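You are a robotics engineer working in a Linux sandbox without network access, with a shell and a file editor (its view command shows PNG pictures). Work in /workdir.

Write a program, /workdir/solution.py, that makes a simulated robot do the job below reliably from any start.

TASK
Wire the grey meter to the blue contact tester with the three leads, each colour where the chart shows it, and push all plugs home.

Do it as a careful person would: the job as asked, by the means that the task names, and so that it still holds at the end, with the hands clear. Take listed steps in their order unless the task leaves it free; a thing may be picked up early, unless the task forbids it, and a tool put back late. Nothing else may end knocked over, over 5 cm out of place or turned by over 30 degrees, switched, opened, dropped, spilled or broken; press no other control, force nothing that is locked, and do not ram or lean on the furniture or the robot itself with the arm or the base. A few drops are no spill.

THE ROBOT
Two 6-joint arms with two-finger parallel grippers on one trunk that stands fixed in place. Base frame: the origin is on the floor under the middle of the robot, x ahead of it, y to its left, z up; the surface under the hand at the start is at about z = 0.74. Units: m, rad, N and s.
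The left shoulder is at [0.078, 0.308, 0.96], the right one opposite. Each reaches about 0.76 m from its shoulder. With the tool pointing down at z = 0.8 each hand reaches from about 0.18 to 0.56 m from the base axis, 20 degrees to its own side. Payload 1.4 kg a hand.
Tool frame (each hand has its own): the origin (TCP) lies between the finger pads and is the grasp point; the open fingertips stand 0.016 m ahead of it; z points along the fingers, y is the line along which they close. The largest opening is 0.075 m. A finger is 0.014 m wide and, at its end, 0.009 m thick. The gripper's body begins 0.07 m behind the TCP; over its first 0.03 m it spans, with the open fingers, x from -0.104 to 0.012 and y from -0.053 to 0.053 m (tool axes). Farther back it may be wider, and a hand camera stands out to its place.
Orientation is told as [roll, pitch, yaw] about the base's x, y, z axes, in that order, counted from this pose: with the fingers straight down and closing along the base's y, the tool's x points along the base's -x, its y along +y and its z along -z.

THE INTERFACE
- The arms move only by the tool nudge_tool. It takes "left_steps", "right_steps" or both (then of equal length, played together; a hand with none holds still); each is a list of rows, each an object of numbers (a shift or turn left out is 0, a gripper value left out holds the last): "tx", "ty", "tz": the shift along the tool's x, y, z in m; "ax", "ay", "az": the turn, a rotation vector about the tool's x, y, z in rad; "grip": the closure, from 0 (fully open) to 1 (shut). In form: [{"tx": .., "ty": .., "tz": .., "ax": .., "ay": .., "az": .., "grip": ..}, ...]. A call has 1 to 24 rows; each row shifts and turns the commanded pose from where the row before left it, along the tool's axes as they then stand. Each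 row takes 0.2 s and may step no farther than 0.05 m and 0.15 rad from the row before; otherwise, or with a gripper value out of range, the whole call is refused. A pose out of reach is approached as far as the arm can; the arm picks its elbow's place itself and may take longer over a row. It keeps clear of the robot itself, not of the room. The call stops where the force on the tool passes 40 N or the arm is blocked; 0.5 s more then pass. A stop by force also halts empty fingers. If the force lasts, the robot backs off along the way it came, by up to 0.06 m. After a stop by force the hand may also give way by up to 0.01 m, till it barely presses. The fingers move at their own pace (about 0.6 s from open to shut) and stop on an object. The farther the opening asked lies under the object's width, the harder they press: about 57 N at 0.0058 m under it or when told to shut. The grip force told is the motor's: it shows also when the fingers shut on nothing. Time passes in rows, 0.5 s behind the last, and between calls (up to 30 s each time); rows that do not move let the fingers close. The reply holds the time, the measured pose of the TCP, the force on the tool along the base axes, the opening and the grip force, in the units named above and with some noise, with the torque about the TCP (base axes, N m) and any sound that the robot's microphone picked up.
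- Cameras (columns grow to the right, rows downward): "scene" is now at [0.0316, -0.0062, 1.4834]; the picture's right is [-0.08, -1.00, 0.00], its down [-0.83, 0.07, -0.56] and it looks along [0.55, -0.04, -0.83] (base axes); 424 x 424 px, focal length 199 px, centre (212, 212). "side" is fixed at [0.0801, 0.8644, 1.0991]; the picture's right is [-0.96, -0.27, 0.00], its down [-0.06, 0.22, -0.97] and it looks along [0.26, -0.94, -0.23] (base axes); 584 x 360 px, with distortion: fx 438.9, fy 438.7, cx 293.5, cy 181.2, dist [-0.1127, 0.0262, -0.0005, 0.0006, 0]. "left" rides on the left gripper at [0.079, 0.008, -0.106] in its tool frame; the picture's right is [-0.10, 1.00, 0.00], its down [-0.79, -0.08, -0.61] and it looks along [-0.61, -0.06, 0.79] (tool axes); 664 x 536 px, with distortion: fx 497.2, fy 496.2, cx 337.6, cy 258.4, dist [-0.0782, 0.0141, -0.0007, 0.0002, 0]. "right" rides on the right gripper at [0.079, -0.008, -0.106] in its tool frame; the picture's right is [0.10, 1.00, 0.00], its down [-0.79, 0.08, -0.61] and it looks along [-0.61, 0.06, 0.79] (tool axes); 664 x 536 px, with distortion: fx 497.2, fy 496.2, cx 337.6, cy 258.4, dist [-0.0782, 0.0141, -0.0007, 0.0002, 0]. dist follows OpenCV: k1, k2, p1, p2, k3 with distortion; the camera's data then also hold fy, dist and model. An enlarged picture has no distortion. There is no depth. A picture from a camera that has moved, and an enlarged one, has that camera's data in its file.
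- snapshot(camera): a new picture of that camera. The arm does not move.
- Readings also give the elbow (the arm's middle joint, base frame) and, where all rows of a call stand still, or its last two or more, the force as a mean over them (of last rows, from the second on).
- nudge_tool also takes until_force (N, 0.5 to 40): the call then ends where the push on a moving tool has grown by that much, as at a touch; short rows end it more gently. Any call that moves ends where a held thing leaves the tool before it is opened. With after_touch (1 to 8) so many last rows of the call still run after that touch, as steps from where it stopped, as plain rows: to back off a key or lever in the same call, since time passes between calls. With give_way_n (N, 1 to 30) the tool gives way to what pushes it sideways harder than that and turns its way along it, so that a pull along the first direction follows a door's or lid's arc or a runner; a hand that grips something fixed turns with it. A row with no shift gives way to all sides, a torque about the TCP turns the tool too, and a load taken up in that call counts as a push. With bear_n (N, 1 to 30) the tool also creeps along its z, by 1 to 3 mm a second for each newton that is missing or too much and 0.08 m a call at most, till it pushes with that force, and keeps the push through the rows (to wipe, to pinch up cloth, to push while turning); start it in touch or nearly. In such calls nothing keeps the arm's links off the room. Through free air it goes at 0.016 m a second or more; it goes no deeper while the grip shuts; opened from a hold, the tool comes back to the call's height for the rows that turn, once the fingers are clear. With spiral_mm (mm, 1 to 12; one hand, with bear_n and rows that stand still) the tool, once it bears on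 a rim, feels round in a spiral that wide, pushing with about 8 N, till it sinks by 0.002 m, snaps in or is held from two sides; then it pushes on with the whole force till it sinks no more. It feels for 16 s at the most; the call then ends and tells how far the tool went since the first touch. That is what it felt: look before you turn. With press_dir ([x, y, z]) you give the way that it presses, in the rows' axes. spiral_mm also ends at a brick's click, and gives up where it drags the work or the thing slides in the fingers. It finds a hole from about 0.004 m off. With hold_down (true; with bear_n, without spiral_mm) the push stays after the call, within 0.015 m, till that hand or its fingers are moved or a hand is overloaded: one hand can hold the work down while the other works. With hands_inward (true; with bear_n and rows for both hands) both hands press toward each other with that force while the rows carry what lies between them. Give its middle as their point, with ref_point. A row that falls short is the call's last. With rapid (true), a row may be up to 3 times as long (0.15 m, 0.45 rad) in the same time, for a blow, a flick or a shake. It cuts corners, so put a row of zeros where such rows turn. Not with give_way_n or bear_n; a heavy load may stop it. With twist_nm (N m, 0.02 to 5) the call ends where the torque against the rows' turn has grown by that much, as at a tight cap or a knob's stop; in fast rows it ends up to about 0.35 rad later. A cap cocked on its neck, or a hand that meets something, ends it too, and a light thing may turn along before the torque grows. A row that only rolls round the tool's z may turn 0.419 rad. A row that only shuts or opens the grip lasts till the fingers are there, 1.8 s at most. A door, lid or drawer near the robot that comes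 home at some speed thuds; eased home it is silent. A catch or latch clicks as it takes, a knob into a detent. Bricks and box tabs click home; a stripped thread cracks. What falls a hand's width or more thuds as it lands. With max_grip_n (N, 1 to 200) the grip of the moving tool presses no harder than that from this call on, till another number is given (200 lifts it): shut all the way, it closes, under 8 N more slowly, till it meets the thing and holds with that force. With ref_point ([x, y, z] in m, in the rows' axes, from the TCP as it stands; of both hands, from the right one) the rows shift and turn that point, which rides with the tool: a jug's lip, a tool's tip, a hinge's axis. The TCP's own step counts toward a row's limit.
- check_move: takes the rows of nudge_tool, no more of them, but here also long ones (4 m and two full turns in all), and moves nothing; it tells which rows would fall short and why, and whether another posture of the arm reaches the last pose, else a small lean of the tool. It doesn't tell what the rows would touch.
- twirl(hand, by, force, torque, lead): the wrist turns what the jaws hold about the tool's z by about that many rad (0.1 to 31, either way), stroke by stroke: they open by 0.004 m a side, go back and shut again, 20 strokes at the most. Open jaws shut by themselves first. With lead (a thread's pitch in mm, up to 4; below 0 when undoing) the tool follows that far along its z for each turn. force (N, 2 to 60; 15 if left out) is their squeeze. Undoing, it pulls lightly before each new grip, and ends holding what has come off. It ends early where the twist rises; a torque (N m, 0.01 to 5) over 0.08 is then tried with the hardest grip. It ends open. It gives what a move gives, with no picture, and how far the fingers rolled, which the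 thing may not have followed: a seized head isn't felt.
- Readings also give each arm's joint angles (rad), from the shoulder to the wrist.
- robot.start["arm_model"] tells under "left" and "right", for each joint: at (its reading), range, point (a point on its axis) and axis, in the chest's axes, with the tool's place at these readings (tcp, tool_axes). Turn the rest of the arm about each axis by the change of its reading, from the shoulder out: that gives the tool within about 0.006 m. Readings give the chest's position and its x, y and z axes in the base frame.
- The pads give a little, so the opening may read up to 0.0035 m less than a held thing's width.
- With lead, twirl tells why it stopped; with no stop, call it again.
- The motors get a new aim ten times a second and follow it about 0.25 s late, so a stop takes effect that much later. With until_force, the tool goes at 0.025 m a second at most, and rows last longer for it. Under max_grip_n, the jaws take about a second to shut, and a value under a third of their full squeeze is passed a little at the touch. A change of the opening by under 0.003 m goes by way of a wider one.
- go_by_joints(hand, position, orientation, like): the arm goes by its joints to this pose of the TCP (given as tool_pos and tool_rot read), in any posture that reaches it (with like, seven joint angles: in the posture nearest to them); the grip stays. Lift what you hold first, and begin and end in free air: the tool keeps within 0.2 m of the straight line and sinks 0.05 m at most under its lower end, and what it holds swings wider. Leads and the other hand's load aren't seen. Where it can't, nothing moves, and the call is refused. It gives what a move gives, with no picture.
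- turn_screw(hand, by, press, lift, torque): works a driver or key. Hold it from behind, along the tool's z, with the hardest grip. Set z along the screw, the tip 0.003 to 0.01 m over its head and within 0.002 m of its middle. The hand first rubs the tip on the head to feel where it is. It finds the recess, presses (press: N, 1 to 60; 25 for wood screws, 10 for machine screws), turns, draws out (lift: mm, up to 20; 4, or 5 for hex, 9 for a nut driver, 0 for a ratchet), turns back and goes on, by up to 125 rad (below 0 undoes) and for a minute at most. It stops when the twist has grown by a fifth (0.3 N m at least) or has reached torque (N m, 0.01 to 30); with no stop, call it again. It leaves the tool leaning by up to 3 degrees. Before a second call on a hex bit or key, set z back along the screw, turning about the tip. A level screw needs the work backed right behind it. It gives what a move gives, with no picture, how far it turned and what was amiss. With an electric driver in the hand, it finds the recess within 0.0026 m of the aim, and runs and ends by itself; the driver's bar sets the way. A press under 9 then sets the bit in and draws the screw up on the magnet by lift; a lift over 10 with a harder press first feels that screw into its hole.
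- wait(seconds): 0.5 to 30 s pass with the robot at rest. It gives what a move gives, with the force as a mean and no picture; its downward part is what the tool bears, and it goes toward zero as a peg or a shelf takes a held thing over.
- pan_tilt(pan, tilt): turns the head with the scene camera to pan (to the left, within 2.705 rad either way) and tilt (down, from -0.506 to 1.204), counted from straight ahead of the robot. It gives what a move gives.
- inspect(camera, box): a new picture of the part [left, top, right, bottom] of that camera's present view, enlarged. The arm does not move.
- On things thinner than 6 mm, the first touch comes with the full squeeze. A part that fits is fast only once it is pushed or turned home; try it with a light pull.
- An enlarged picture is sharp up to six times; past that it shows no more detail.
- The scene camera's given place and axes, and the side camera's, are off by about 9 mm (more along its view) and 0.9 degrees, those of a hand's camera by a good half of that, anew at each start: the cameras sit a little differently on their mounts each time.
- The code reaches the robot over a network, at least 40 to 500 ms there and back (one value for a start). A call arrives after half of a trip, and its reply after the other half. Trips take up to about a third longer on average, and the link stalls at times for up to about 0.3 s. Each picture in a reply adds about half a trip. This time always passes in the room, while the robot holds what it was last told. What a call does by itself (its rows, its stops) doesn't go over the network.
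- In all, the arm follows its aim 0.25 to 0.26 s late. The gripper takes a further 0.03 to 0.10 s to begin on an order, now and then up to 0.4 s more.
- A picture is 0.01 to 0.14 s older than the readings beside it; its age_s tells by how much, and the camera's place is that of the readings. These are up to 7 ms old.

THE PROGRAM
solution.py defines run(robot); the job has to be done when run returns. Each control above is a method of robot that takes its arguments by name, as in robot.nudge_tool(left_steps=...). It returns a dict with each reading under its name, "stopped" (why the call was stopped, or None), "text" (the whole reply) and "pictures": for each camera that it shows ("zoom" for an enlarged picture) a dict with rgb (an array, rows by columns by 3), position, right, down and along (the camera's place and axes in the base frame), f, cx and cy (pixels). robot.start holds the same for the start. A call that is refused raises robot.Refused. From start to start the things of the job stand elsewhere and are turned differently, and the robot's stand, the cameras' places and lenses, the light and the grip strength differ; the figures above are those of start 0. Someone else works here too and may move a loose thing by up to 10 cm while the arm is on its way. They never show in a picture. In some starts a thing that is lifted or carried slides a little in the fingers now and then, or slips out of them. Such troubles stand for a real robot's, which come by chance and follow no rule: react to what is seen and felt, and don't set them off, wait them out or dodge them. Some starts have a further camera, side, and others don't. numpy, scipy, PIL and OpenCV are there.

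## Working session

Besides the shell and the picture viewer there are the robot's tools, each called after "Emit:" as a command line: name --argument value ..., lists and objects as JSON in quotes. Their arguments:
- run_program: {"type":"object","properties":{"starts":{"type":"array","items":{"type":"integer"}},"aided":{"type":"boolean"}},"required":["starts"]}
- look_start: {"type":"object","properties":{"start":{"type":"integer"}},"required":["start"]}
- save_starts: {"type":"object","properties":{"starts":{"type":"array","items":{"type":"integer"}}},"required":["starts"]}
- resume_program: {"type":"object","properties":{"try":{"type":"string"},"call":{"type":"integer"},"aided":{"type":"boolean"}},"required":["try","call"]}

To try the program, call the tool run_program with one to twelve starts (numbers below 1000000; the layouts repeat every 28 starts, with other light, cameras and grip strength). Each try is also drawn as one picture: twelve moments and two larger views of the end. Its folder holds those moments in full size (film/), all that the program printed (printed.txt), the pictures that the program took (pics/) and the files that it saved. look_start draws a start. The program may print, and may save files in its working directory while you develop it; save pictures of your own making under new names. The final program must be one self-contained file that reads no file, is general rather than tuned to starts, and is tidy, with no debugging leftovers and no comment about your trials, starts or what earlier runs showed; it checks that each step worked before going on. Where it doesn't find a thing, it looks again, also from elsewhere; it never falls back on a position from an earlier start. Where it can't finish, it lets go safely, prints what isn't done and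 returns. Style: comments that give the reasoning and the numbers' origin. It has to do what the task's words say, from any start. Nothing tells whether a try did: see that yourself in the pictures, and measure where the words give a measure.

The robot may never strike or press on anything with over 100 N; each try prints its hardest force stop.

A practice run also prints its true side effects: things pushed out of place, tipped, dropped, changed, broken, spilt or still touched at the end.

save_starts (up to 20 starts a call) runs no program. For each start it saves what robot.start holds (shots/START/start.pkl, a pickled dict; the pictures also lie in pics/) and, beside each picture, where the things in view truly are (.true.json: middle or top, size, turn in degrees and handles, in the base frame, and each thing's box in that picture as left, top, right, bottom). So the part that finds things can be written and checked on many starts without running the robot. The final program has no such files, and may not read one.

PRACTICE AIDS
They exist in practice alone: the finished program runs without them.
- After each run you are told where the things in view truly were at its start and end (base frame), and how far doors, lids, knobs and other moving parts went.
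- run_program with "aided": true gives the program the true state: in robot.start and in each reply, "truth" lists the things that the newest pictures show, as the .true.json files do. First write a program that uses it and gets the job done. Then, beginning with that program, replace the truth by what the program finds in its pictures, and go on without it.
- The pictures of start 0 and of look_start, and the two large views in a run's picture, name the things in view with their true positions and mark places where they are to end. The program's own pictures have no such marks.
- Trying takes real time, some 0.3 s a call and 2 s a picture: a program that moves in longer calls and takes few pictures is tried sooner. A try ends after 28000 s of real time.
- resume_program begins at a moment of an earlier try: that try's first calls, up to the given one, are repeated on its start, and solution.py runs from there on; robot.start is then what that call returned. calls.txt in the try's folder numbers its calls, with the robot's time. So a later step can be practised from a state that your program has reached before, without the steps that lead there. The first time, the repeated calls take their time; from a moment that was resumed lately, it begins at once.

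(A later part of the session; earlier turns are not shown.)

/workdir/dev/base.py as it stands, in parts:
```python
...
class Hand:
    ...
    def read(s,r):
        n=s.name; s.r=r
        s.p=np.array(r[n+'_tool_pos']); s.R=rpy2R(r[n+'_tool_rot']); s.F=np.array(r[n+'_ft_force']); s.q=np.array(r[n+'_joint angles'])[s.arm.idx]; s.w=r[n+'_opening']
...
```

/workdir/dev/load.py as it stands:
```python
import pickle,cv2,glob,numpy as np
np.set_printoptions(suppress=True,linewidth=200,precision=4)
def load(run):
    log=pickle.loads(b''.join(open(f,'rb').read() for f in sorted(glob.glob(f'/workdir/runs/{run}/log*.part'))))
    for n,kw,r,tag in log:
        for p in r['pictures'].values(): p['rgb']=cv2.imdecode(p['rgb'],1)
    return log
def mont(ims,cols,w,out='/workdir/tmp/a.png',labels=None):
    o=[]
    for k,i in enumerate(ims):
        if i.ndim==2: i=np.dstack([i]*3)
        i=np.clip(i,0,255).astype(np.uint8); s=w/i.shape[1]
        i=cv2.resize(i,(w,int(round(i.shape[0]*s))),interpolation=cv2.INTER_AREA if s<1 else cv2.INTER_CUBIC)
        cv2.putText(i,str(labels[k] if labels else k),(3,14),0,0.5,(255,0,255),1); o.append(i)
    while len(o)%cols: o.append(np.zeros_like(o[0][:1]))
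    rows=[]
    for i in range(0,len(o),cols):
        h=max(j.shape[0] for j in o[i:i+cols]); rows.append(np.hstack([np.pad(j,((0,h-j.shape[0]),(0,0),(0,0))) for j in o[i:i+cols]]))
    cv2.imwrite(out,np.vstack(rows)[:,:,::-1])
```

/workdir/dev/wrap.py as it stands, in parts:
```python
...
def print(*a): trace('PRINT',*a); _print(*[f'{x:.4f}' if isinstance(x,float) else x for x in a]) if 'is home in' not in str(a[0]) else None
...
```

```bash
cd /workdir && cat > tmp/chk.py <<'E'
import numpy as np,re,sys
Y=np.array([1.5,.5,-.5,-1.5])*.044
want={'red':(0,1),'yellow':(1,3),'black':(3,0)}
def check(n,tester,meter,plugs):
    out=[]
    for c,(pm,pt) in zip(('black','yellow','red'),plugs):
        for box,p,k in ((meter,pm,0),(tester,pt,1)):
            if box is None: out.append('   n/a   ');continue
            h=np.radians(box[2]+90); d=np.array(p)-box[:2]
            x=d@[np.cos(h),np.sin(h)]; y=d@[-np.sin(h),np.cos(h)]
            out.append('%5.1f/%+4.1f'%(-x*1e3,(y-Y[want[c][k]])*1e3))
    print(n,*out)
E
cat > tmp/chk029.py <<'E'
exec(open('tmp/chk.py').read())
check(1000,(.368,-.521,-139),(.569,-.381,-127),[((.465,-.385),(.366,-.417)),((.518,-.315),(.266,-.503)),((.545,-.28),(.332,-.446))])
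check(1001,(.536,-.152,-92),(.532,.091,-83),[((.461,.016),(.459,-.083)),((.451,.103),(.455,-.215)),((.445,.147),(.458,-.127))])
check(1002,(.545,-.221,-101),(.539,.029,-83),[((.467,-.046),(.48,-.141)),((.458,.042),(.454,-.271)),((.453,.085),(.472,-.185))])
check(1003,(.572,-.153,-91),(.618,.067,-90),[((.539,.001),(.494,-.086)),((.538,.089),(.491,-.218)),((.538,.133),(.493,-.13))])
check(1004,(.381,-.531,-136),(.526,-.357,-130),[((.423,-.357),(.374,-.428)),((.479,-.289),(.278,-.519)),((.506,-.255),(.342,-.458))])
check(1005,(.6,-.155,-90),None,[((.522,.003),(.521,-.089)),((.526,.09),(.52,-.221)),((.526,.134),(.521,-.133))])
check(1006,(.598,-.147,-86),None,[((.521,.009),(.515,-.086)),((.521,.097),(.523,-.217)),((.521,.141),(.518,-.13))])
check(1007,(.551,-.152,-88),(.562,.069,-90),[((.483,.002),(.468,-.089)),((.483,.09),(.474,-.221)),((.483,.134),(.471,-.133))])
check(1008,(.552,-.187,-93),(.562,.036,-85),[((.488,-.036),(.476,-.117)),((.48,.052),(.469,-.249)),((.478,.096),(.474,-.161))])
check(1009,(.413,-.547,-139),(.574,-.38,-131),[((.471,-.378),(.411,-.444)),((.529,-.311),(.31,-.529)),((.558,-.279),(.377,-.472))])
check(1010,(.606,-.151,-96),(.585,.074,-89),[((.507,.007),(.534,-.078)),((.505,.095),(.52,-.209)),((.505,.139),(.53,-.122))])
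check(1011,(.534,-.211,-102),(.553,.033,-72),[((.498,-.055),(.47,-.131)),((.471,.029),(.442,-.26)),((.456,.071),(.461,-.174))])
E
python tmp/chk029.py; ls runs/029_start1007 runs/029_start1007/film; grep -c . runs/029_start1007/calls.txt; grep -l -i -E "left the tool|thud|slid" runs/029_*/calls.txt
```

```text
1000  80.7/+0.2  79.8/+0.7  80.5/+0.0  80.5/+0.8  80.0/+0.2  80.2/+0.0
1001  79.6/+0.2  79.4/+0.3  78.9/-0.2  78.8/+0.2  79.5/+0.2  78.8/+0.3
1002  80.6/+0.3  79.1/+0.1  78.8/+0.8  79.8/-0.4  78.5/+0.1  78.5/-0.6
1003  79.0/+0.0  79.2/-0.4  80.0/-0.0  79.9/-0.4  80.0/+0.0  79.4/-0.4
1004  78.9/-0.2  79.0/+0.5  79.7/-0.1  80.2/+0.2  80.9/-0.7  79.6/+0.7
1005    n/a     79.0/+0.0    n/a     80.0/+0.0    n/a     79.0/-0.0
1006    n/a     78.5/+0.6    n/a     79.7/+1.4    n/a     78.6/+0.5
1007  79.0/-1.0  80.8/-0.1  79.0/-1.0  79.4/-0.3  79.0/-1.0  79.3/-0.2
1008  80.0/+0.7  79.6/-0.1  80.3/+1.1  79.6/-0.3  78.5/+1.1  79.3/-0.1
1009  79.0/-0.1  79.0/+0.1  79.2/+0.6  81.2/+0.1  78.3/-0.3  80.2/+0.0
1010  79.2/+0.4  79.2/-0.9  79.6/+0.4  79.5/-0.7  78.9/+0.4  78.6/-1.1
1011  79.5/-0.7  79.2/-1.1  79.2/-0.5  79.8/-1.1  80.5/+0.1  79.1/-1.0
runs/029_start1007:
calls.txt
film
film.png
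pics
printed.txt
solution.py

runs/029_start1007/film:
00_0s.png
01_30s.png
02_52s.png
03_89s.png
04_154s.png
05_207s.png
06_333s.png
07_430s.png
08_534s.png
09_652s.png
10_710s.png
11_813s.png
503
```

View /workdir/runs/029_start1000/film.png

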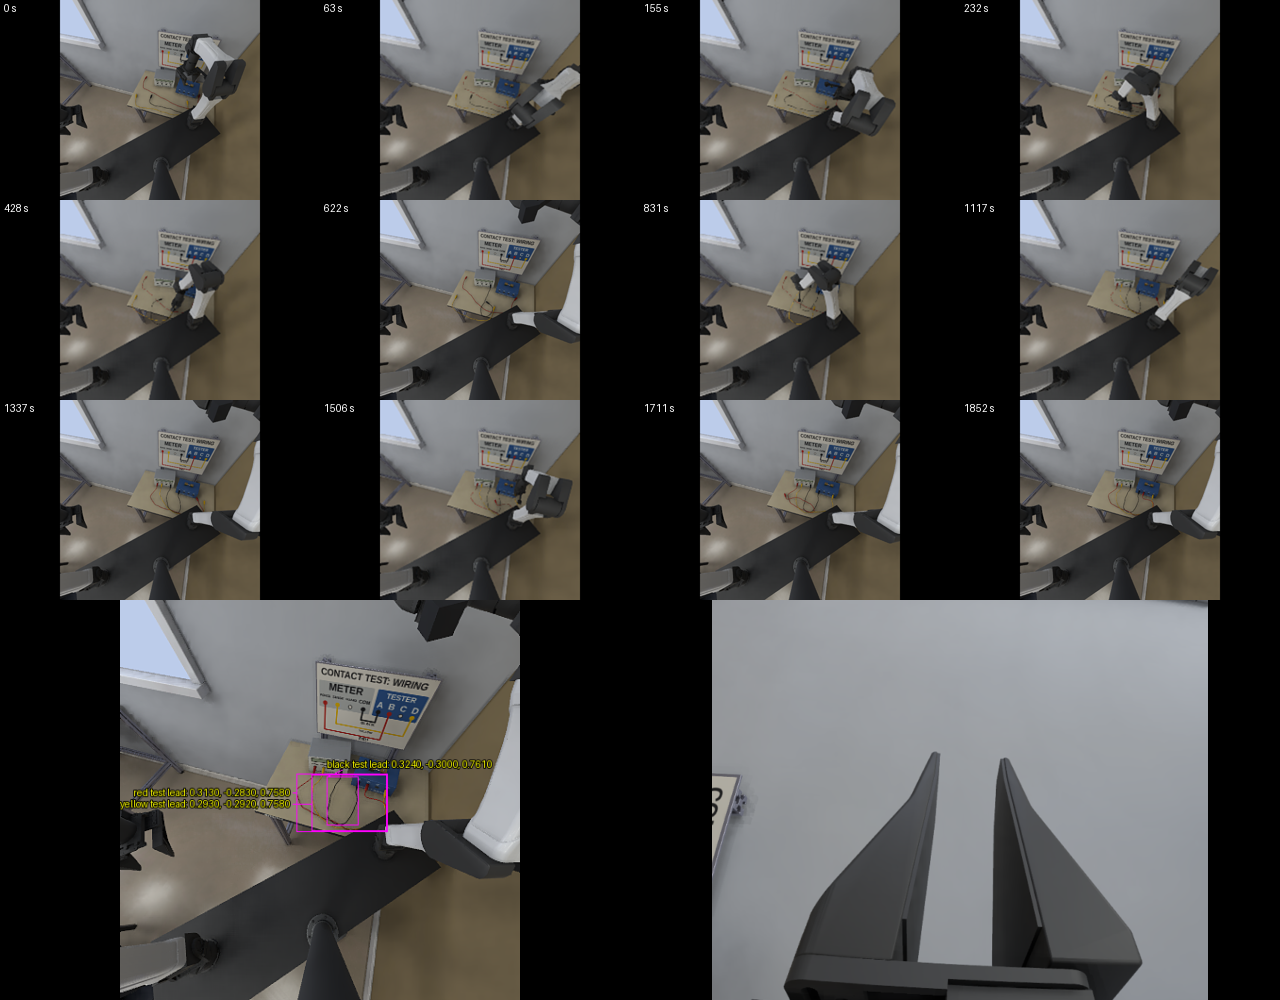

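View /workdir/runs/029_start1007/film.png

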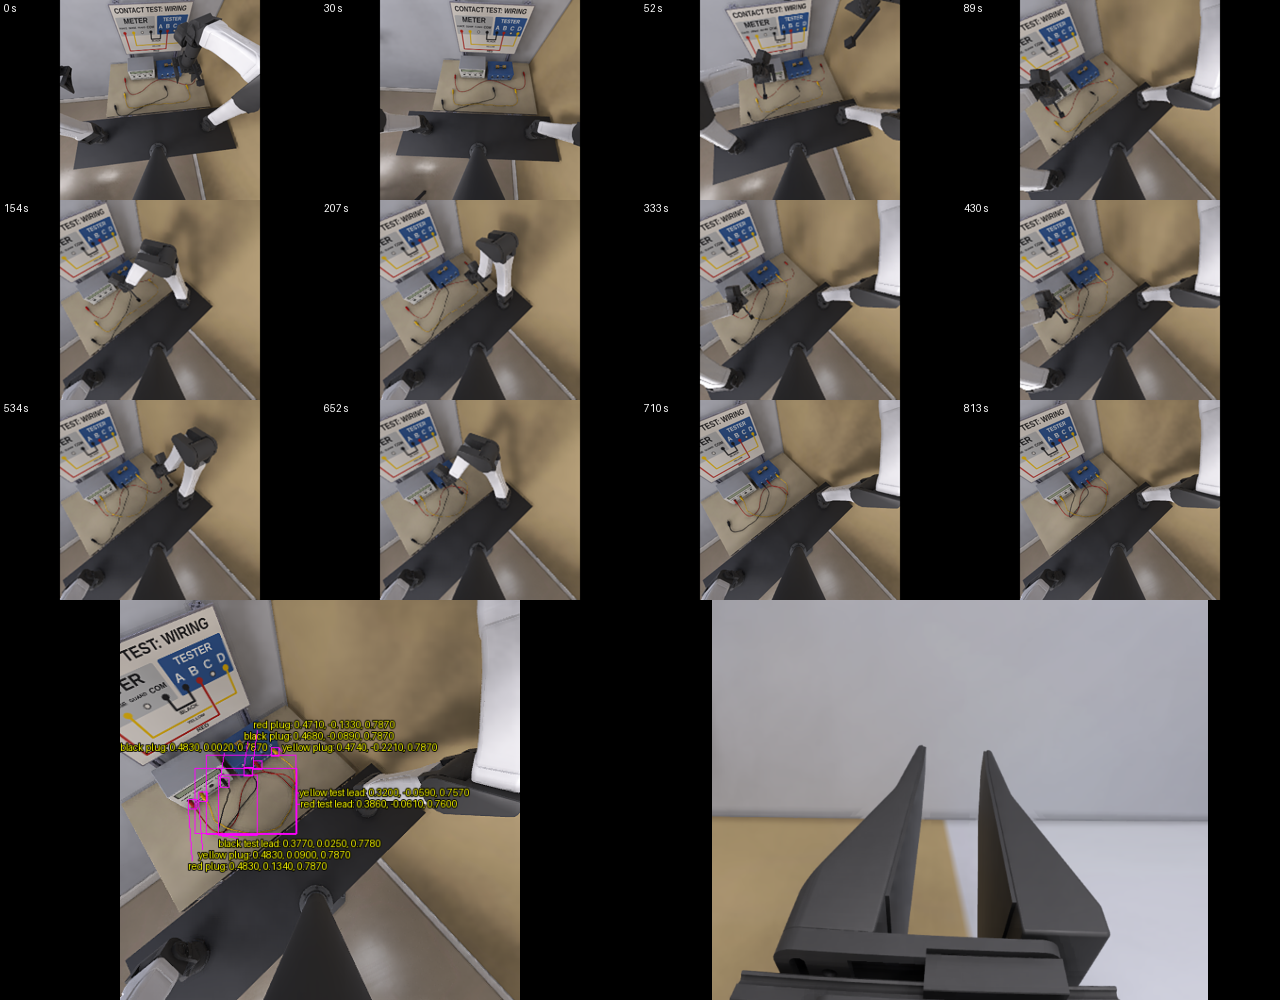

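```bash
cd /workdir && sed -n 1,130p runs/029_start1007/calls.txt | cut -c1-150; ls runs/029_start1007/pics | head -100 | tr '\n' ' '
```

```text
1 5.6 s nudge_tool
2 11.0 s nudge_tool
3 11.0 s snapshot
4 11.2 s snapshot
5 11.4 s snapshot
6 11.5 s snapshot
7 11.7 s inspect
8 11.9 s inspect
9 13.8 s snapshot
10 13.9 s inspect
11 14.0 s inspect
12 14.2 s inspect
13 19.4 s nudge_tool
14 19.5 s inspect
15 20.8 s nudge_tool
16 20.8 s inspect
17 22.2 s nudge_tool
18 22.3 s inspect
19 27.1 s nudge_tool
20 28.5 s nudge_tool
21 29.6 s pan_tilt
22 29.7 s snapshot
23 29.8 s snapshot
24 30.0 s inspect
25 30.1 s inspect
26 35.9 s nudge_tool
27 36.0 s inspect
28 37.3 s nudge_tool
29 37.4 s inspect
30 38.9 s nudge_tool
31 38.9 s inspect
32 43.0 s nudge_tool
33 45.3 s nudge_tool
34 46.5 s pan_tilt
35 46.6 s snapshot
36 46.7 s snapshot
37 46.8 s inspect
38 47.0 s inspect
39 52.3 s nudge_tool
40 52.4 s inspect
41 53.8 s nudge_tool
42 53.9 s inspect
43 55.5 s nudge_tool
44 55.5 s inspect
45 60.5 s nudge_tool
46 62.9 s nudge_tool
47 64.4 s pan_tilt
48 64.5 s snapshot
49 64.6 s snapshot
50 64.8 s inspect
51 64.9 s inspect
52 65.0 s inspect
53 65.2 s inspect
54 71.5 s nudge_tool
55 71.6 s inspect
56 72.8 s nudge_tool
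57 72.9 s inspect
58 74.3 s nudge_tool
59 74.4 s inspect
60 79.2 s nudge_tool
61 81.1 s pan_tilt
62 81.1 s snapshot
63 81.3 s snapshot
64 81.4 s inspect
65 81.6 s inspect
66 81.7 s inspect
67 81.9 s inspect
68 88.5 s nudge_tool
69 88.6 s inspect
70 89.9 s nudge_tool
71 90.0 s inspect
72 91.5 s nudge_tool
73 91.6 s inspect
74 96.9 s nudge_tool
75 101.6 s nudge_tool
76 101.6 s inspect
77 106.7 s nudge_tool
78 106.8 s snapshot
79 106.9 s inspect
80 107.1 s inspect
81 107.2 s inspect
82 107.3 s inspect
83 107.5 s inspect
84 107.6 s inspect
85 116.5 s nudge_tool
86 121.8 s nudge_tool
87 121.9 s inspect
88 125.9 s nudge_tool
89 126.0 s inspect
90 129.0 s nudge_tool
91 130.0 s nudge_tool
92 130.8 s nudge_tool
93 131.6 s nudge_tool
94 132.3 s nudge_tool
95 133.1 s nudge_tool
96 133.9 s nudge_tool
97 134.7 s nudge_tool
98 135.6 s nudge_tool
99 138.0 s nudge_tool
100 138.1 s inspect
101 145.8 s nudge_tool
102 145.9 s snapshot
103 146.6 s inspect
104 153.9 s nudge_tool
105 154.0 s snapshot
106 155.3 s nudge_tool
107 155.4 s inspect
108 160.2 s snapshot
109 161.5 s nudge_tool
110 162.3 s nudge_tool
111 163.1 s nudge_tool
112 163.9 s nudge_tool
113 165.1 s nudge_tool
114 165.8 s nudge_tool
115 167.0 s nudge_tool
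116 167.8 s nudge_tool
117 168.6 s nudge_tool
118 169.3 s nudge_tool
119 170.1 s nudge_tool
120 170.2 s snapshot
121 171.6 s nudge_tool
122 172.4 s nudge_tool
123 173.3 s nudge_tool
124 174.1 s nudge_tool
125 174.9 s nudge_tool
126 176.9 s nudge_tool
127 178.3 s nudge_tool
128 179.9 s nudge_tool
129 185.0 s nudge_tool
130 185.1 s snapshot
000_left.json 000_left.png 000_right.json 000_right.png 000_scene.json 000_scene.png 000_side.json 000_side.png 005_left.json 005_left.png 006_right.json 006_right.png 007_scene.json 007_scene.png 008_scene.json 008_scene.png 009_zoom.json 009_zoom.png 010_zoom.json 010_zoom.png 011_scene.json 011_scene.png 012_zoom.json 012_zoom.png 013_zoom.json 013_zoom.png 014_zoom.json 014_zoom.png 017_zoom.json 017_zoom.png 019_zoom.json 019_zoom.png 021_zoom.json 021_zoom.png 026_scene.json 026_scene.png 027_scene.json 027_scene.png 028_zoom.json 028_zoom.png 029_zoom.json 029_zoom.png 032_zoom.json 032_zoom.png 034_zoom.json 034_zoom.png 036_zoom.json 036_zoom.png 041_scene.json 041_scene.png 042_scene.json 042_scene.png 043_zoom.json 043_zoom.png 044_zoom.json 044_zoom.png 047_zoom.json 047_zoom.png 049_zoom.json 049_zoom.png 051_zoom.json 051_zoom.png 056_scene.json 056_scene.png 057_scene.json 057_scene.png 058_zoom.json 058_zoom.png 059_zoom.json 059_zoom.png 060_zoom.json 060_zoom.png 061_zoom.json 061_zoom.png 064_zoom.json 064_zoom.png 066_zoom.json 066_zoom.png 068_zoom.json 068_zoom.png 072_scene.json 072_scene.png 073_scene.json 073_scene.png 074_zoom.json 074_zoom.png 075_zoom.json 075_zoom.png 076_zoom.json 076_zoom.png 077_zoom.json 077_zoom.png 080_zoom.json 080_zoom.png 082_zoom.json 082_zoom.png 084_zoom.json 084_zoom.png 088_zoom.json 088_zoom.png 
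```

```bash
cd /workdir && sed -n 1395,1640p solution.py
```

```text
        # The head starts facing the work. An arm that stands behind it neither reaches the work nor hides it,
        # and may have a wall close by: it stays where it is.
        self.hands = [hand for hand in hands
                      if abs(bearing_of(hand.chain.points[0]) - robot.start["head pan, tilt"][0]) < 100 * DEG]
        self.jobs = []
        self.begun = []                   # the jobs whose plug stands in its socket but has not snapped home
        self.head_error = np.zeros(3)     # where the head sees the boxes, less where the hands do
        self.shifted = set()              # the boxes that the head has found moved, until a hand has seen them
        self.ground = None                # the table as the head saw it last
        self.loose = []                   # what looks like a plug on the table
        self.searched = []                # points of the table at which a hand has looked in vain
        self.setbacks = []                # (frame, kind, cost): what has not worked at a plug that lay there
        self.taken_at = None              # the hand's reading when it shut on the plug that it holds

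    def open_jobs(self):
        return [job for job in self.jobs if job not in self.room.seated and job not in self.begun]

    # ------------------------------------------------------------ getting to know the room

    def park(self, but=None, style=0):
        """Raise the hands out of the head's view, with their cameras turned inward. They swing inward only,
        since a wall may stand close beside the robot. The other styles hide other parts of the view."""
        styles = (15, 0.25, 1.45, 95, 90), (0, 0.31, 1.38, 75, 90), (10, 0.31, 1.3, 75, 45)
        swing, radius, height, lean, roll = styles[style]
        for hand in self.hands:
            inward = -np.sign(hand.chain.points[0][1])
            goal = level([*hand.chain.points[0][:2], height], inward * swing * DEG) \
                @ pose(leaning(lean * DEG) @ turn([0, 0, inward * roll * DEG]), [radius, 0, 0])
            if hand is but or np.abs(hand.pose - goal).max() < 0.1:
                continue
            if self.room.wall is None:
                ends = hand.chain.solve([hand.read, goal])[0]
                hand.move(*[hand.chain.forward(angles)[0] for angles in np.linspace(*ends, 13)[1:]], step=45 * MM)
            else:
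                self.room.travel(hand, goal)

    def find_boxes(self):
        """The boxes, the wall and the chart, as the head sees them. True once all are known."""
        room = self.room
        whole = View(self.robot.snapshot(camera="scene")["pictures"]["scene"])
        # Both the tester and the chart's panel are blue; thrown onto the table the tester is the nearer.
        patches = [whole.on_plane(patch[0], UP * SOCKET_Z, UP) for patch in blue_patches(whole.rgb)]
        if not patches:
            return False
        near = min(patches, key=np.linalg.norm)
        view = enlarged(self.robot, apply(level(near, bearing_of(near)),
                                          cuboid((-0.25, 0.1), (-0.3, 0.4), (-0.045, 0))))
        room.boxes = boxes_in(view, near)
        if len(room.boxes) < 2:
            return False
        meter, tester = room.boxes["meter"], room.boxes["tester"]
        middle = level([*(meter + tester)[:2, 3] / 2, TABLE], heading_of(meter + tester))
        wall = wall_in(view, middle)
        if wall is None:
            return False
        room.wall = wall
        room.middle = level(middle[:3, 3], heading_of(room.wall))
        room.front = front_in(view, room.middle)
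        if not self.jobs:
            frame = room.middle @ shift(0.2)                  # the chart hangs just behind the boxes
            chart = chart_in(enlarged(self.robot, apply(frame, cuboid((0, 0), (-0.35, 0.35), (0.15, 0.45)))), frame)
            self.jobs = [Job(colour, box, socket) for colour, sockets in (chart or {}).items()
                         for box, socket in zip(("meter", "tester"), sockets)]
        return bool(self.jobs)

    def study_face(self, hand, name):
        """Look at a bare face from close by. This levels the hand and keeps the face's pattern. Returns where
        the hand's readings put the face, less where the head does; None if the hand does not get there."""
        room, box = self.room, self.room.boxes[name]
        stations = room.easiest(hand, [
            box @ level([0, side, 0], swing * DEG) @ pose(leaning(lean * DEG), [-back, 0, height])
            for lean, back, height in ((35, 0.11, 0.11), (25, 0.11, 0.14), (15, 0.06, 0.11))
            for swing in (0, 15, -15, 30, -30) for side in (0, 0.04, -0.04)], 20 * MM)
        if not stations:
            return None
        for station in stations[:3]:
            room.travel(hand, station)
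            if not hand.mount_known:
                hand.find_mount(hand.look())
            view = hand.look(apply(box, cuboid((0, 0), (-0.14, 0.14), (-0.06, 0.05))))
            for _, frame, pixels in socket_rows(view, box[:3, 3], 0.17):
                frame = fit_rings(view, frame, pixels) if face_name(view, frame) == name else None
                if frame is not None:
                    room.faces.setdefault(name, Face(view, frame))
                    hand.level_on(name, frame, box)
                    return hand.offset * [1, 1, 0]
        raise Trouble(f"the {hand.side} hand does not see the {name}'s sockets")

    def get_ready(self):
        """Find the boxes, read the chart, and level each hand on the box on its side. Where only one arm
        reaches the boxes, it studies both."""
        room = self.room
        for hand in self.hands:
            hand.find_mount(View(self.robot.start["pictures"][hand.side]))
        pan, tilt = self.robot.start["head pan, tilt"]
        for style, aside in ((0, 0), (1, 0.15), (2, -0.15), (0, 0.6), (0, -0.6), (1, 0)):
            try:
                self.park(style=style)
                if aside or room.boxes:
                    self.robot.pan_tilt(pan=pan + aside, tilt=tilt)
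                for hand in self.hands:
                    if not hand.mount_known:
                        hand.find_mount(hand.look())
                if not self.find_boxes():
                    continue
                errors = []
                for name, hands in (("meter", self.hands), ("tester", self.hands[::-1])):
                    for hand in hands:
                        error = self.study_face(hand, name)
                        if error is not None:
                            errors.append(error)
                            self.park()
                            break
                # The head's error is much the same for both boxes, unless one was moved meanwhile.
                if len(errors) == 2 and np.linalg.norm(errors[0] - errors[1]) < 35 * MM:
                    self.head_error = -np.mean(errors, axis=0)
                    fix = shift(*-self.head_error)
                    room.wall, room.middle = fix @ room.wall, fix @ room.middle
                    room.boxes = {name: fix @ frame for name, frame in room.boxes.items()}
                    for hand in self.able():
                        hand.levels = {name: (tilt, offset + self.head_error)
                                       for name, (tilt, offset) in hand.levels.items()}
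                        hand.offset = hand.offset + self.head_error
                    return True
            except Trouble as trouble:
                print(f"Looking again: {trouble}.")
        return False

    def survey(self):
        """Check that the boxes are still in place, see which sockets hold their plugs, and find the loose ones."""
        room = self.room
        self.park()
        view = enlarged(self.robot, apply(room.middle, cuboid((-0.28, 0.14), (-0.47, 0.47), (0, 0))))
        view.frame = shift(*-self.head_error) @ view.frame
        faces = {name: room.faces[name].search(view, frame) for name, frame in room.boxes.items()}
        for name, seen in faces.items():
            if seen is not None:
                place = view.on_plane(view.pixels(seen[:3, 3]), UP * SOCKET_Z, UP)
                if np.linalg.norm(place - room.boxes[name][:3, 3]) > 15 * MM:
                    room.boxes[name] = level(place, heading_of(seen))
                    self.shifted.add(name)
        self.ground = Ground(view, apply(room.middle, [-0.05, 0, FLAT]), 0.5, room, self.hands)
        self.begun = []
        for job in [job for job in self.jobs if faces[job.box] is not None]:
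            # A plug in its socket shows with 0.85 or more, an empty socket with 0.2 at most.
            share = plug_shows(view, faces[job.box] @ shift(y=SOCKET_Y[job.socket]), job.colour, self.ground.table)
            if job in room.seated and share < 0.3:
                print(f"The {job.colour} plug is no longer in the {job.box}.")
                room.seated.remove(job)
            elif job not in room.seated and share > 0.7:
                self.begun.append(job)
        for job in self.open_jobs():
            self.choose_roll(job)
        self.loose = []
        self.note_plugs(self.ground)

    def note_plugs(self, ground):
        """Add what a picture shows of the colours that are still wanted, except where a hand saw nothing. A whole
        plug scores 0.7 to 1, one that is half hidden about 0.5, and so may other things: these are returned."""
        doubtful = []
        for colour in sorted({job.colour for job in self.open_jobs()}):
            for score, plug in ground.plugs(colour):
                if self.setback(plug, "absent", 10 * MM) < 2 and not any(
                        other.colour == colour and distance(plug, other.frame) < 35 * MM for other in self.loose):
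                    (self.loose if score > 0.6 else doubtful).append(Loose(float(score), colour, plug, ground))
        return doubtful

    def missing(self, least=0.68):
        """The colours of which fewer plugs show with this score than are still wanted."""
        return list(collections.Counter(job.colour for job in self.open_jobs())
                    - collections.Counter(plug.colour for plug in self.loose if plug.score > least))

    def setback(self, plug, kind, within=30 * MM):
        """What it costs that this kind of step has failed at this place. Three failures rule it out."""
        total = sum(cost for frame, other, cost in self.setbacks if other == kind and distance(plug, frame) < within)
        return total if total < 9 else np.inf

    # ------------------------------------------------------------ planning

    def able(self):
        return [hand for hand in self.hands if hand.levels]

    def plugging_poses(self, job, grasp):
        socket, deepest = self.room.socket(job), max(overhang(grasp, job.box) + 2.7 * MM, 0)
        return [socket @ shift(-back, 0, up) @ grasp for back, up in ((deepest, 0), (30 * MM, 0), (35 * MM, 40 * MM))]

    def plugging_strain(self, hand, job, grasp):
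        return self.room.strain(hand, self.plugging_poses(job, grasp), OPENING, 1.5 * MM)

    def choose_roll(self, job):
        """The pin is round, so the hand may roll away from a box that stands close beside the socket. It should
        have 8 mm to spare on either side."""
        best = (np.inf, 0.0)
        for roll in np.array([0, 12, -12, 24, -24]) * DEG:
            self.room.rolls[job] = roll
            for hand, (drawback, grasp) in itertools.product(self.able(), plugging_grasps(job.box)):
                cost = drawback + abs(roll) / (12 * DEG)
                if cost + 0.8 < best[0]:                              # the face alone makes a strain of 0.8
                    poses = [shift(*side * self.room.boxes[job.box][:3, 1]) @ frame
                             for frame in self.plugging_poses(job, grasp) for side in (-8 * MM, 8 * MM)]
                    lack = max(-self.room.margins(hand, poses, OPENING)[1].min(), 0)
                    best = min(best, (cost + self.plugging_strain(hand, job, grasp) + min(lack / (2 * MM), 4), roll))
        self.room.rolls[job] = best[1]

    def picking(self, kind, hand, thing, grasp, cost):
        """The best plan to take a lying thing into this grasp. Up to a skew of 40 degrees the fingers turn a
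        plug to its flats; with more they may hold it by its corners, which still does to carry it."""
        best = NO_PLAN
        for degrees in sorted(range(-40, 41, 10) if kind == "plug" else range(-50, 51, 10), key=abs):
            least, skew = cost + abs(degrees) / 12, degrees * DEG
            if least < best.cost:
                opening = OPENING + 16 * MM * abs(np.tan(skew))       # a skewed plug takes more room
                strain = self.room.strain(hand, above(thing @ skewed(grasp, skew), 0, 25, 50), opening)
                best = min(best, Plan(least + strain, kind, hand, thing, grasp, skew, opening), key=cost_of)
        return best

    def dragging(self, colour, piece, ground, hands, cost):
        """The best plan to take this piece of lead. A lead that crosses there covers a seventh of the patch.
        Fingers that lean far hold it only with a corner."""
        cost += 25 * ground.litter(piece, (-15, 15), (-11, 11), colour) \
            + sum(12 * ground.litter(piece, (-15, 15), sides) for sides in ((11, 22), (-22, -11)))
        return min((self.picking("drag", hand, piece, grasp, cost + grasp[0, 2] ** 2)
                    for hand in hands for grasp in carrying_grasps(0, CABLE - 0.3 * MM)), key=cost_of)

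    def plan(self, job, plug, ground, hands, kinds):
        """The best way to get at a plug for this job; None if there is none. The fixed costs (5.5 and 8) stand
        for the further steps and risks of carrying and dragging. Other leads must not come between the fingers:
        one that lies over the plug (for 4 mm of its length or more) is left before or behind them, and over
        one that runs beside it (for more than 12 mm) they shut 4.5 mm higher. Such grasps only do for carrying."""
        best, (over, beside) = NO_PLAN, ground.leads_at(plug, job.colour)
        for hand, (drawback, grasp) in itertools.product(hands if "plug" in kinds else [], plugging_grasps(job.box)):
            zone = under_fingers(grasp)
            cost = drawback + self.setback(plug, "plug") + 2 * over[zone].sum() + max(beside[zone].sum() - 12, 0) / 2
            if cost < best.cost:
                cost += self.plugging_strain(hand, job, grasp)
                best = min(best, self.picking("plug", hand, plug, grasp, cost), key=cost_of)
        depth = GRIP_DEPTH - 4.5 * MM * (beside[(ALONG > REAR - TAIL) & (ALONG < 5 * MM)].sum() > 4)
        for back, drawback in ((BODY / 2, 0), (3 * MM, 0.7), (BODY - 3 * MM, 0.7)) if "carry" in kinds else ():
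            for hand, grasp in itertools.product(hands, carrying_grasps(back, depth)):
                # A hand that faces away from the boxes can lay the plug down in few places.
                away = (plug @ grasp @ AHEAD)[:3, 0] @ self.room.middle[:3, 0] < 0
                cost = 5.5 + drawback + 1.5 * away + self.setback(plug, "carry") + over[under_fingers(grasp)].sum()
                if cost < best.cost:
                    best = min(best, self.picking("carry", hand, plug, grasp, cost), key=cost_of)
        for i, piece in enumerate(ground.lead(job.colour, plug) if "drag" in kinds else []):
            cost = 8 + self.setback(plug, "drag") + 0.1 * i
```

```bash
cd /workdir && python - <<'E'
from PIL import Image
ids=['017','019','021','064','066','068','080','082','084']
ims=[Image.open(f'runs/029_start1007/pics/{i}_zoom.png') for i in ids]
w,h=ims[0].size; print(w,h)
W=Image.new('RGB',(3*w*2//3,3*h*2//3))
for k,im in enumerate(ims): W.paste(im.resize((w*2//3,h*2//3)),((k%3)*w*2//3,(k//3)*h*2//3))
W.save('tmp/a.png')
E
cat runs/029_start1007/pics/017_zoom.json; cat dev/lib.py | head -60
```

```text
664 536
{"position": [0.2767, 0.0893, 0.9408], "right": [0.1072, 0.9931, 0.0487], "down": [0.2955, -0.0785, 0.9521], "along": [0.9494, -0.0877, -0.3019], "f": 598.9, "cx": 294.9, "cy": 326.3, "age_s": 0.121}import sys,json,time,pickle,glob; sys.path.insert(0,'/workdir/dev')
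from load import *
for f in sorted(glob.glob('/workdir/src/[1-9]*.py')): exec(compile(open(f).read(),f,'exec'))
def start(s): return pickle.load(open(f'/workdir/shots/{s}/start.pkl','rb'))
def things(s):
    th={}
    for c in ['scene','side','left','right']:
        for x in json.load(open(f'/workdir/shots/{s}/pics/000_{c}.true.json'))['things']:
            if 'lead' not in x['name']: th[(x['name'],tuple(np.round(x['centre'],2)))]=x
    return [x for k,x in sorted(th.items())]
def eul(T): return np.r_[(T[:3,3]*1000).round(1),Rotation.from_matrix(T[:3,:3]).as_euler('xyz',degrees=True).round(1)]
def line3(im,v,a,b,col=(0,255,0),k=1):
    p=(v.pixels(np.linspace(a,b,12))+.5)*k-.5
    cv2.polylines(im,[np.round(p*8).astype(np.int32)],False,col,1,cv2.LINE_AA,3)
class Replay:
    """feeds logged picture replies from index i on"""
    def __init__(s,log,i): s.log=log; s.i=i; s.start=log[0][2]
    def __getattr__(s,name):
        def f(**kw):
            n,k,r,t=s.log[s.i]; s.i+=1; assert n==name,(n,name); return r
        return f
def mosaic(log,i):
    """the head mosaic that begins with the snapshot at index i"""
    view=View(log[i][2]['pictures']['scene'])
    view.rgb=cv2.resize(view.rgb,None,fx=4,fy=4)
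    view.size,view.focal,view.centre=view.size*4,view.focal*4,view.centre*4+1.5
    i+=1
    while i<len(log) and log[i][0]=='inspect' and log[i][1]['camera']=='scene':
        tile=View(log[i][2]['pictures']['zoom']); scale=view.focal/tile.focal
        cv2.warpAffine(tile.rgb,np.c_[np.diag(scale),view.centre-scale*tile.centre],tuple(map(int,view.size)),view.rgb,borderMode=cv2.BORDER_TRANSPARENT); i+=1
    return view
def surveys(log): return [i for i,(n,k,r,t) in enumerate(log) if n=='snapshot' and k['camera']=='scene' and i+1<len(log) and log[i+1][0]=='inspect']
def room_of(run,log):
    d=pickle.load(open(f'/workdir/runs/{run}/room.pkl','rb'))
    rb=Replay(log,0); hands=[Hand(rb,s) for s in('left','right')]; room=Room(hands)
    room.boxes,room.wall,room.middle,room.front=d['boxes'],d['wall'],d['middle'],d.get('front',-0.28)
    for k,v in d['faces'].items(): room.faces[k]=Face.__new__(Face); room.faces[k].__dict__=v
    return room,hands,d['head']
np.set_printoptions(suppress=True,linewidth=200,precision=2)
def trace(*a): print(*a)
RES=[]
JOBS=[Job('red','meter',0),Job('red','tester',1),Job('yellow','meter',1),Job('yellow','tester',3),Job('black','meter',3),Job('black','tester',0)]
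def wiring_at(run,call,log=None):
    """the program's state at a survey that ended at this call, as far as the log tells"""
    import re
    log=log or load(run); room,hands,head=room_of(run,log)
    W=Wiring(Replay(log,0)); W.room=room; W.hands=[h for h in hands if h.side in [g.side for g in W.hands]]; W.jobs=list(JOBS); W.head_error=head
    for k in range(call+1):
        st=log[k][2].get('state')
        if 'left_opening' in log[k][2]:
            for h in hands: h.note(log[k][2])
        if st:
            h=hands[st['side']=='right']; h.tilt,h.offset=st["tilt"],st["offset"]; h.levels={"meter":(h.tilt,h.offset)}; h.mount=inverse(st['pose'])@st['frame']
            if len(st['boxes'])==2: room.boxes=dict(st['boxes'])
    for l in open(f'/workdir/runs/{run}/trace.txt'):
        m=re.match(r"\[(\d+)\] PRINT The (\w+) plug (?:has snapped into|is home in) the (\w+)'s socket (\d)",l)
        if m and int(m[1])<=call: room.seated.add(Job(m[2],m[3],int(m[4])-1))
    i=max(s for s in surveys(log) if s<=call); v=mosaic(log,i); v.frame=shift(*-head)@v.frame
    W.ground=Ground(v,(room.middle@shift(-0.05))[:3,3],0.5,room,W.hands); W.note_plugs(W.ground)
    return W,log
```

View /workdir/tmp/a.png

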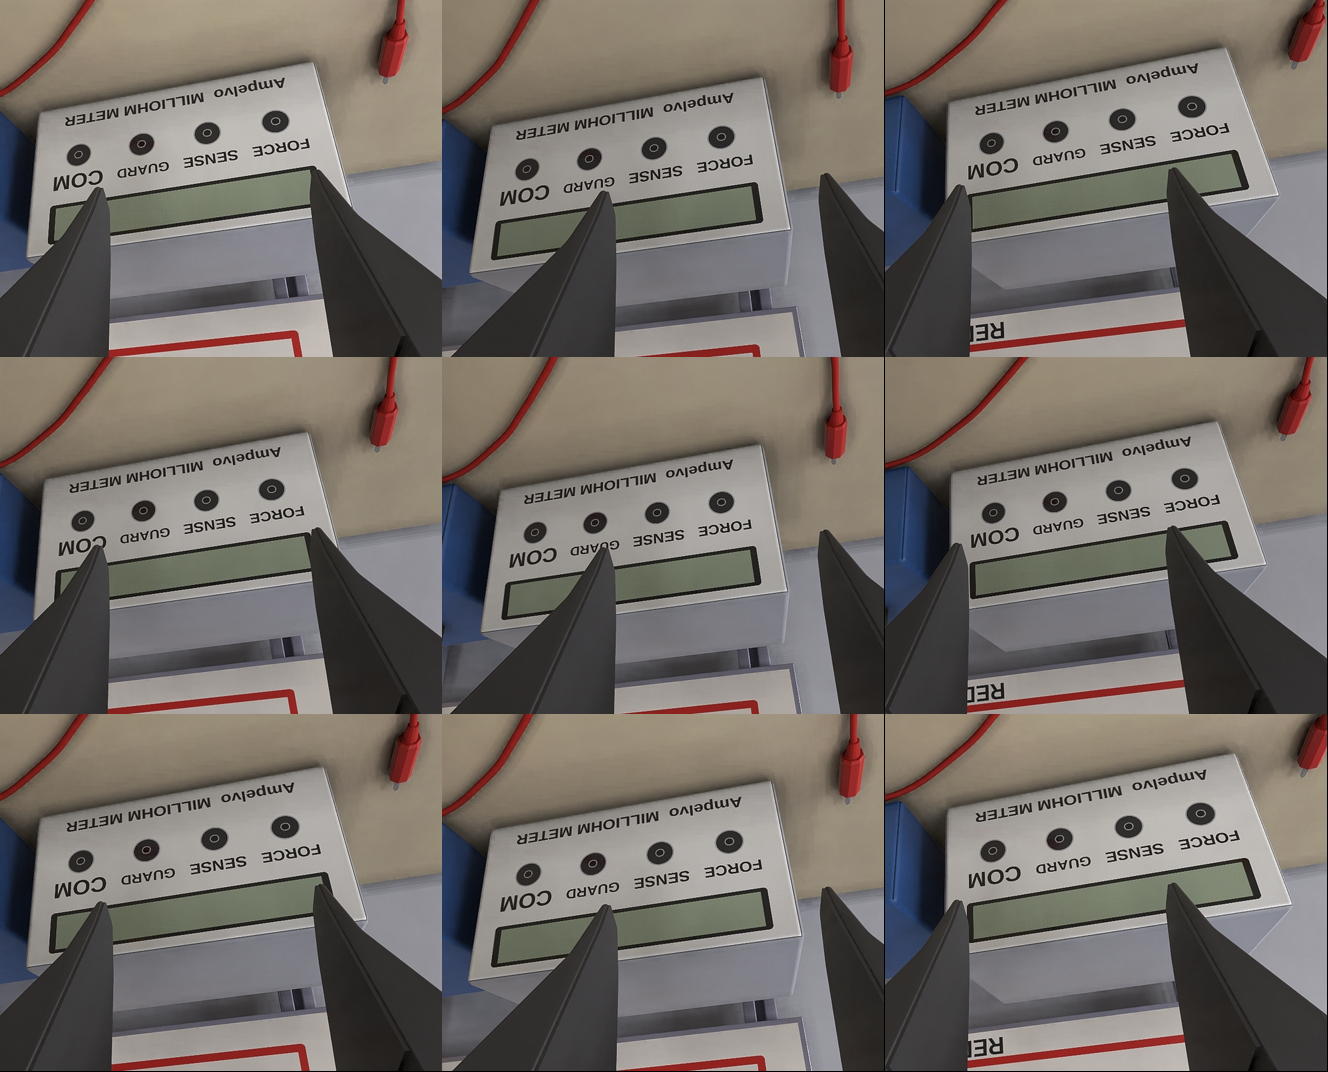

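```bash
cd /workdir && grep -n "def look" -A16 solution.py && grep -n "def find_mount" -A48 solution.py && grep -n "def level_on" -A28 solution.py; grep -n "socket_rows" solution.py
```

```text
1096:    def look(self, at=None):
1097-        """A picture of the hand's camera; enlarged to the points at, if these are given."""
1098-        if at is None:
1099-            reply = self.robot.snapshot(camera=self.side)
1100-        else:
1101-            box = View(self.robot.start["pictures"][self.side], self.pose @ self.mount).box_round(at)
1102-            reply = self.robot.inspect(camera=self.side, box=box)
1103-        picture = reply["pictures"][self.side if at is None else "zoom"]
1104-        if self.side + "_tool_pos" in reply:
1105-            self.note(reply)
1106-        return View(picture, self.pose @ self.mount)
1107-
1108-    def find_mount(self, view):
1109-        """The camera sits up to a centimetre off its given place: the fingertips in its picture tell. A lead
1110-        behind a tip may seem to lengthen it, so the place is known only once two pictures agree."""
1111-        tips = self.tips_seen(view)
1112-        if tips is not None:
--
1257:    def lookouts(self, hand, point, heading, asides=(0,)):
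1258-        """Poses in which the hand's camera shows this point of the table in the middle of the half of its
1259-        picture that the fingers leave free, or so far aside. That is 66 degrees down when the fingers hang straight."""
1260-        stations = []
1261-        for swing, height, lean, aside in itertools.product(np.array([0, 25, -25, 50, -50, 90, -90, 140, -140]) * DEG,
1262-                                                            (0.075, 0.135), np.array([20, 0, 35]) * DEG, asides):
1263-            eye = leaning(lean) @ hand.mount[:3, 3]
1264-            back = (height + eye[2]) / np.tan(66 * DEG - lean) + eye[0]
1265-            station = level(point, heading + swing) @ pose(leaning(lean), [-back, aside, height])
1266-            if self.in_sight((station @ hand.mount)[:3, 3], point):
1267-                stations.append(station)
1268-        return self.easiest(hand, stations, 12 * MM)
1269-
1270-    def way(self, hand, goal):
1271-        """Legs of poses from the hand to the goal: straight up, across by the joints and straight down,
1272-        at the lowest height that keeps 30 mm off everything, or as far off as the two ends are."""
1273-        def over(end):                # drawn in by 50 mm where the arm would be at full stretch
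--
1694:    def look_down(self, hand, point, heading):
1695-        hand.recall(self.room.box_near(point))
1696-        stations = self.room.lookouts(hand, point, heading) or self.room.lookouts(hand, point, heading, (-0.05, 0.05))
1697-        if not stations:
1698-            raise Trouble(f"the {hand.side} hand cannot look there")
1699-        self.room.travel(hand, stations[0])
1700-
1701-    def see_plug(self, hand, colour, plug, reach, swing):
1702-        """The pose of the lying plug that the hand's camera shows near this one, and the ground round it. The
1703-        readings may be 25 mm off here. Unless the plug is farther off, and so was moved, it corrects them: the
1704-        room that the fingers have is known from the same picture as the plug."""
1705-        view, middle = hand.look(around(plug, reach)), apply(plug, [-BODY / 2, 0, 0])
1706-        # From one posture to the next the readings shift by up to 12 mm in height.
1707-        grounds = [Ground(view, middle + up * MM * UP, reach + 70 * MM, self.room, [hand]) for up in (0, 9, -9)]
1708-        seen = lying_plug(view, grounds, colour, plug, reach, swing)
1709-        if seen is None:
1710-            raise Trouble(f"the hand's camera does not show the {colour} plug")
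1108:    def find_mount(self, view):
1109-        """The camera sits up to a centimetre off its given place: the fingertips in its picture tell. A lead
1110-        behind a tip may seem to lengthen it, so the place is known only once two pictures agree."""
1111-        tips = self.tips_seen(view)
1112-        if tips is not None:
1113-            self.mount = shift(*(TIP - tips)) @ self.mount
1114-            self.mount_known = any(distance(self.mount, other) < 1.5 * MM for other in self.mounts)
1115-            self.mounts.append(self.mount)
1116-
1117-    def tips_seen(self, view):
1118-        """Where the picture puts the middle between the fingertips, in the tool frame; None if they do
1119-        not stand out. The fingers are dark wedges that point to the top of the picture."""
1120-        light = view.rgb.max(2)
1121-        smooth = np.log(cv2.blur(light, (3, 3)) + 5)
1122-        y, x = np.mgrid[-14:15, -14:15]
1123-        wedge, clear = (y > 2) & (np.abs(x) < 2 + y / 6), (np.hypot(x, y) > 5) & (y < np.abs(x) - 9)
1124-        score = cv2.erode(smooth, clear.astype(np.uint8), borderType=cv2.BORDER_REPLICATE) \
1125-            - cv2.dilate(smooth, wedge.astype(np.uint8), borderType=cv2.BORDER_REPLICATE)
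1126-        half, tips = self.opening / 2 + TIP_OUTSIDE, []
1127-        for u, v in view.pixels(apply(self.pose, TIP + [[0, -half, 0], [0, half, 0]])).astype(int):
1128-            found = peaks(score[v - 55:v + 56, u - 55:u + 56], 0.25, 1, 1)     # 55 px are 15 mm
1129-            if not found:
1130-                return None
1131-            u, v = u + found[0][1] - 55, v + found[0][0] - 55
1132-            fine = cv2.resize(light[v - 10:v + 11, u - 8:u + 9], None, fx=4, fy=4,
1133-                              interpolation=cv2.INTER_CUBIC)
1134-            rows, columns = np.nonzero(fine < (np.median(fine[:16]) + np.percentile(fine, 5)) / 2)
1135-            if len(rows) == 0:
1136-                return None
1137-            top = [columns[rows < rows.min() + 5].mean() + 0.5, rows.min()]
1138-            tips.append(np.array(top) / 4 - 0.5 + [u - 8, v - 10])
1139-        rays = view.rays(tips) @ self.pose[:3, :3]
1140-        rays /= np.linalg.norm(rays[:, [0, 2]], axis=1, keepdims=True)
1141-        left, right = self.mount[:3, 3] + rays * 2 * half / (rays[1, 1] - rays[0, 1])
1142-        return (left + right) / 2 if np.abs(right - left)[[0, 2]].max() < 1.5 * MM else None
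1143-
1144-
1145-# ---------------------------------------------------------------- the room
1146-
1147-def skin(*spans):
1148-    """Points about 12 mm apart on a cuboid whose spans are given in mm."""
1149-    lines = [np.linspace(low, high, int((high - low) / 12) + 2) for low, high in spans]
1150-    points = np.array(list(itertools.product(*lines)))
1151-    return points[np.any((points == points.min(0)) | (points == points.max(0)), axis=1)] * MM
1152-
1153-
1154-# The hand in the tool frame, from the robot's description, from pictures and from where it touches. A
1155-# finger widens in steps toward its root; its y counts from its pad.
1156-FINGER_STEPS = [((-7, 7), (0, 9), (8.3, 14.5)), ((-34.5, 7), (0, 15), (-12.8, 8.3)),
972:    def level_on(self, name, seen, face):
973-        """Correct the readings by a box's face, which this hand has seen at one frame and which is at the other."""
974-        fix, tool = face[:3, :3] @ seen[:3, :3].T, self.pose[:3, 3]
975-        self.offset = self.offset + tool + fix @ (seen[:3, 3] - tool) - face[:3, 3]
976-        self.tilt = fix @ self.tilt
977-        self.levels[name] = self.tilt, self.offset
978-
979-    def recall(self, name):
980-        """The joints' play shifts the readings by up to 15 mm and 4 degrees from one box to the other."""
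981-        self.tilt, self.offset = self.levels.get(name) or next(iter(self.levels.values()))
982-
983-    def anchor(self, view, error):
984-        """Correct the readings and this picture, in which a known thing seems to lie off by the error."""
985-        self.offset = self.offset + error
986-        view.frame = shift(*-error) @ view.frame
987-
988-    def send(self, rows, limit=None):
989-        guard = {} if limit is None else {"until_force": limit}
990-        for first in range(0, len(rows), 24):
991-            try:
992-                reply = self.robot.nudge_tool(**{self.side + "_steps": rows[first:first + 24]}, **guard)
993-            except self.robot.Refused as refusal:
994-                self.aim = self.read
995-                raise Trouble(f"the {self.side} arm refused a move ({refusal})") from refusal
996-            self.note(reply)
997-            if reply["stopped"] or "out of reach" in reply["text"]:
998-                self.aim = self.read  # the robot now aims at where the tool stands
999-                if "as was asked" in str(reply["stopped"]):
1000-                    raise Caught(f"something holds the {self.side} hand")
228:def socket_rows(view, middle, reach):
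779:    for _, frame, _ in socket_rows(view, near, 0.4):
1475:            for _, frame, pixels in socket_rows(view, box[:3, 3], 0.17):
```

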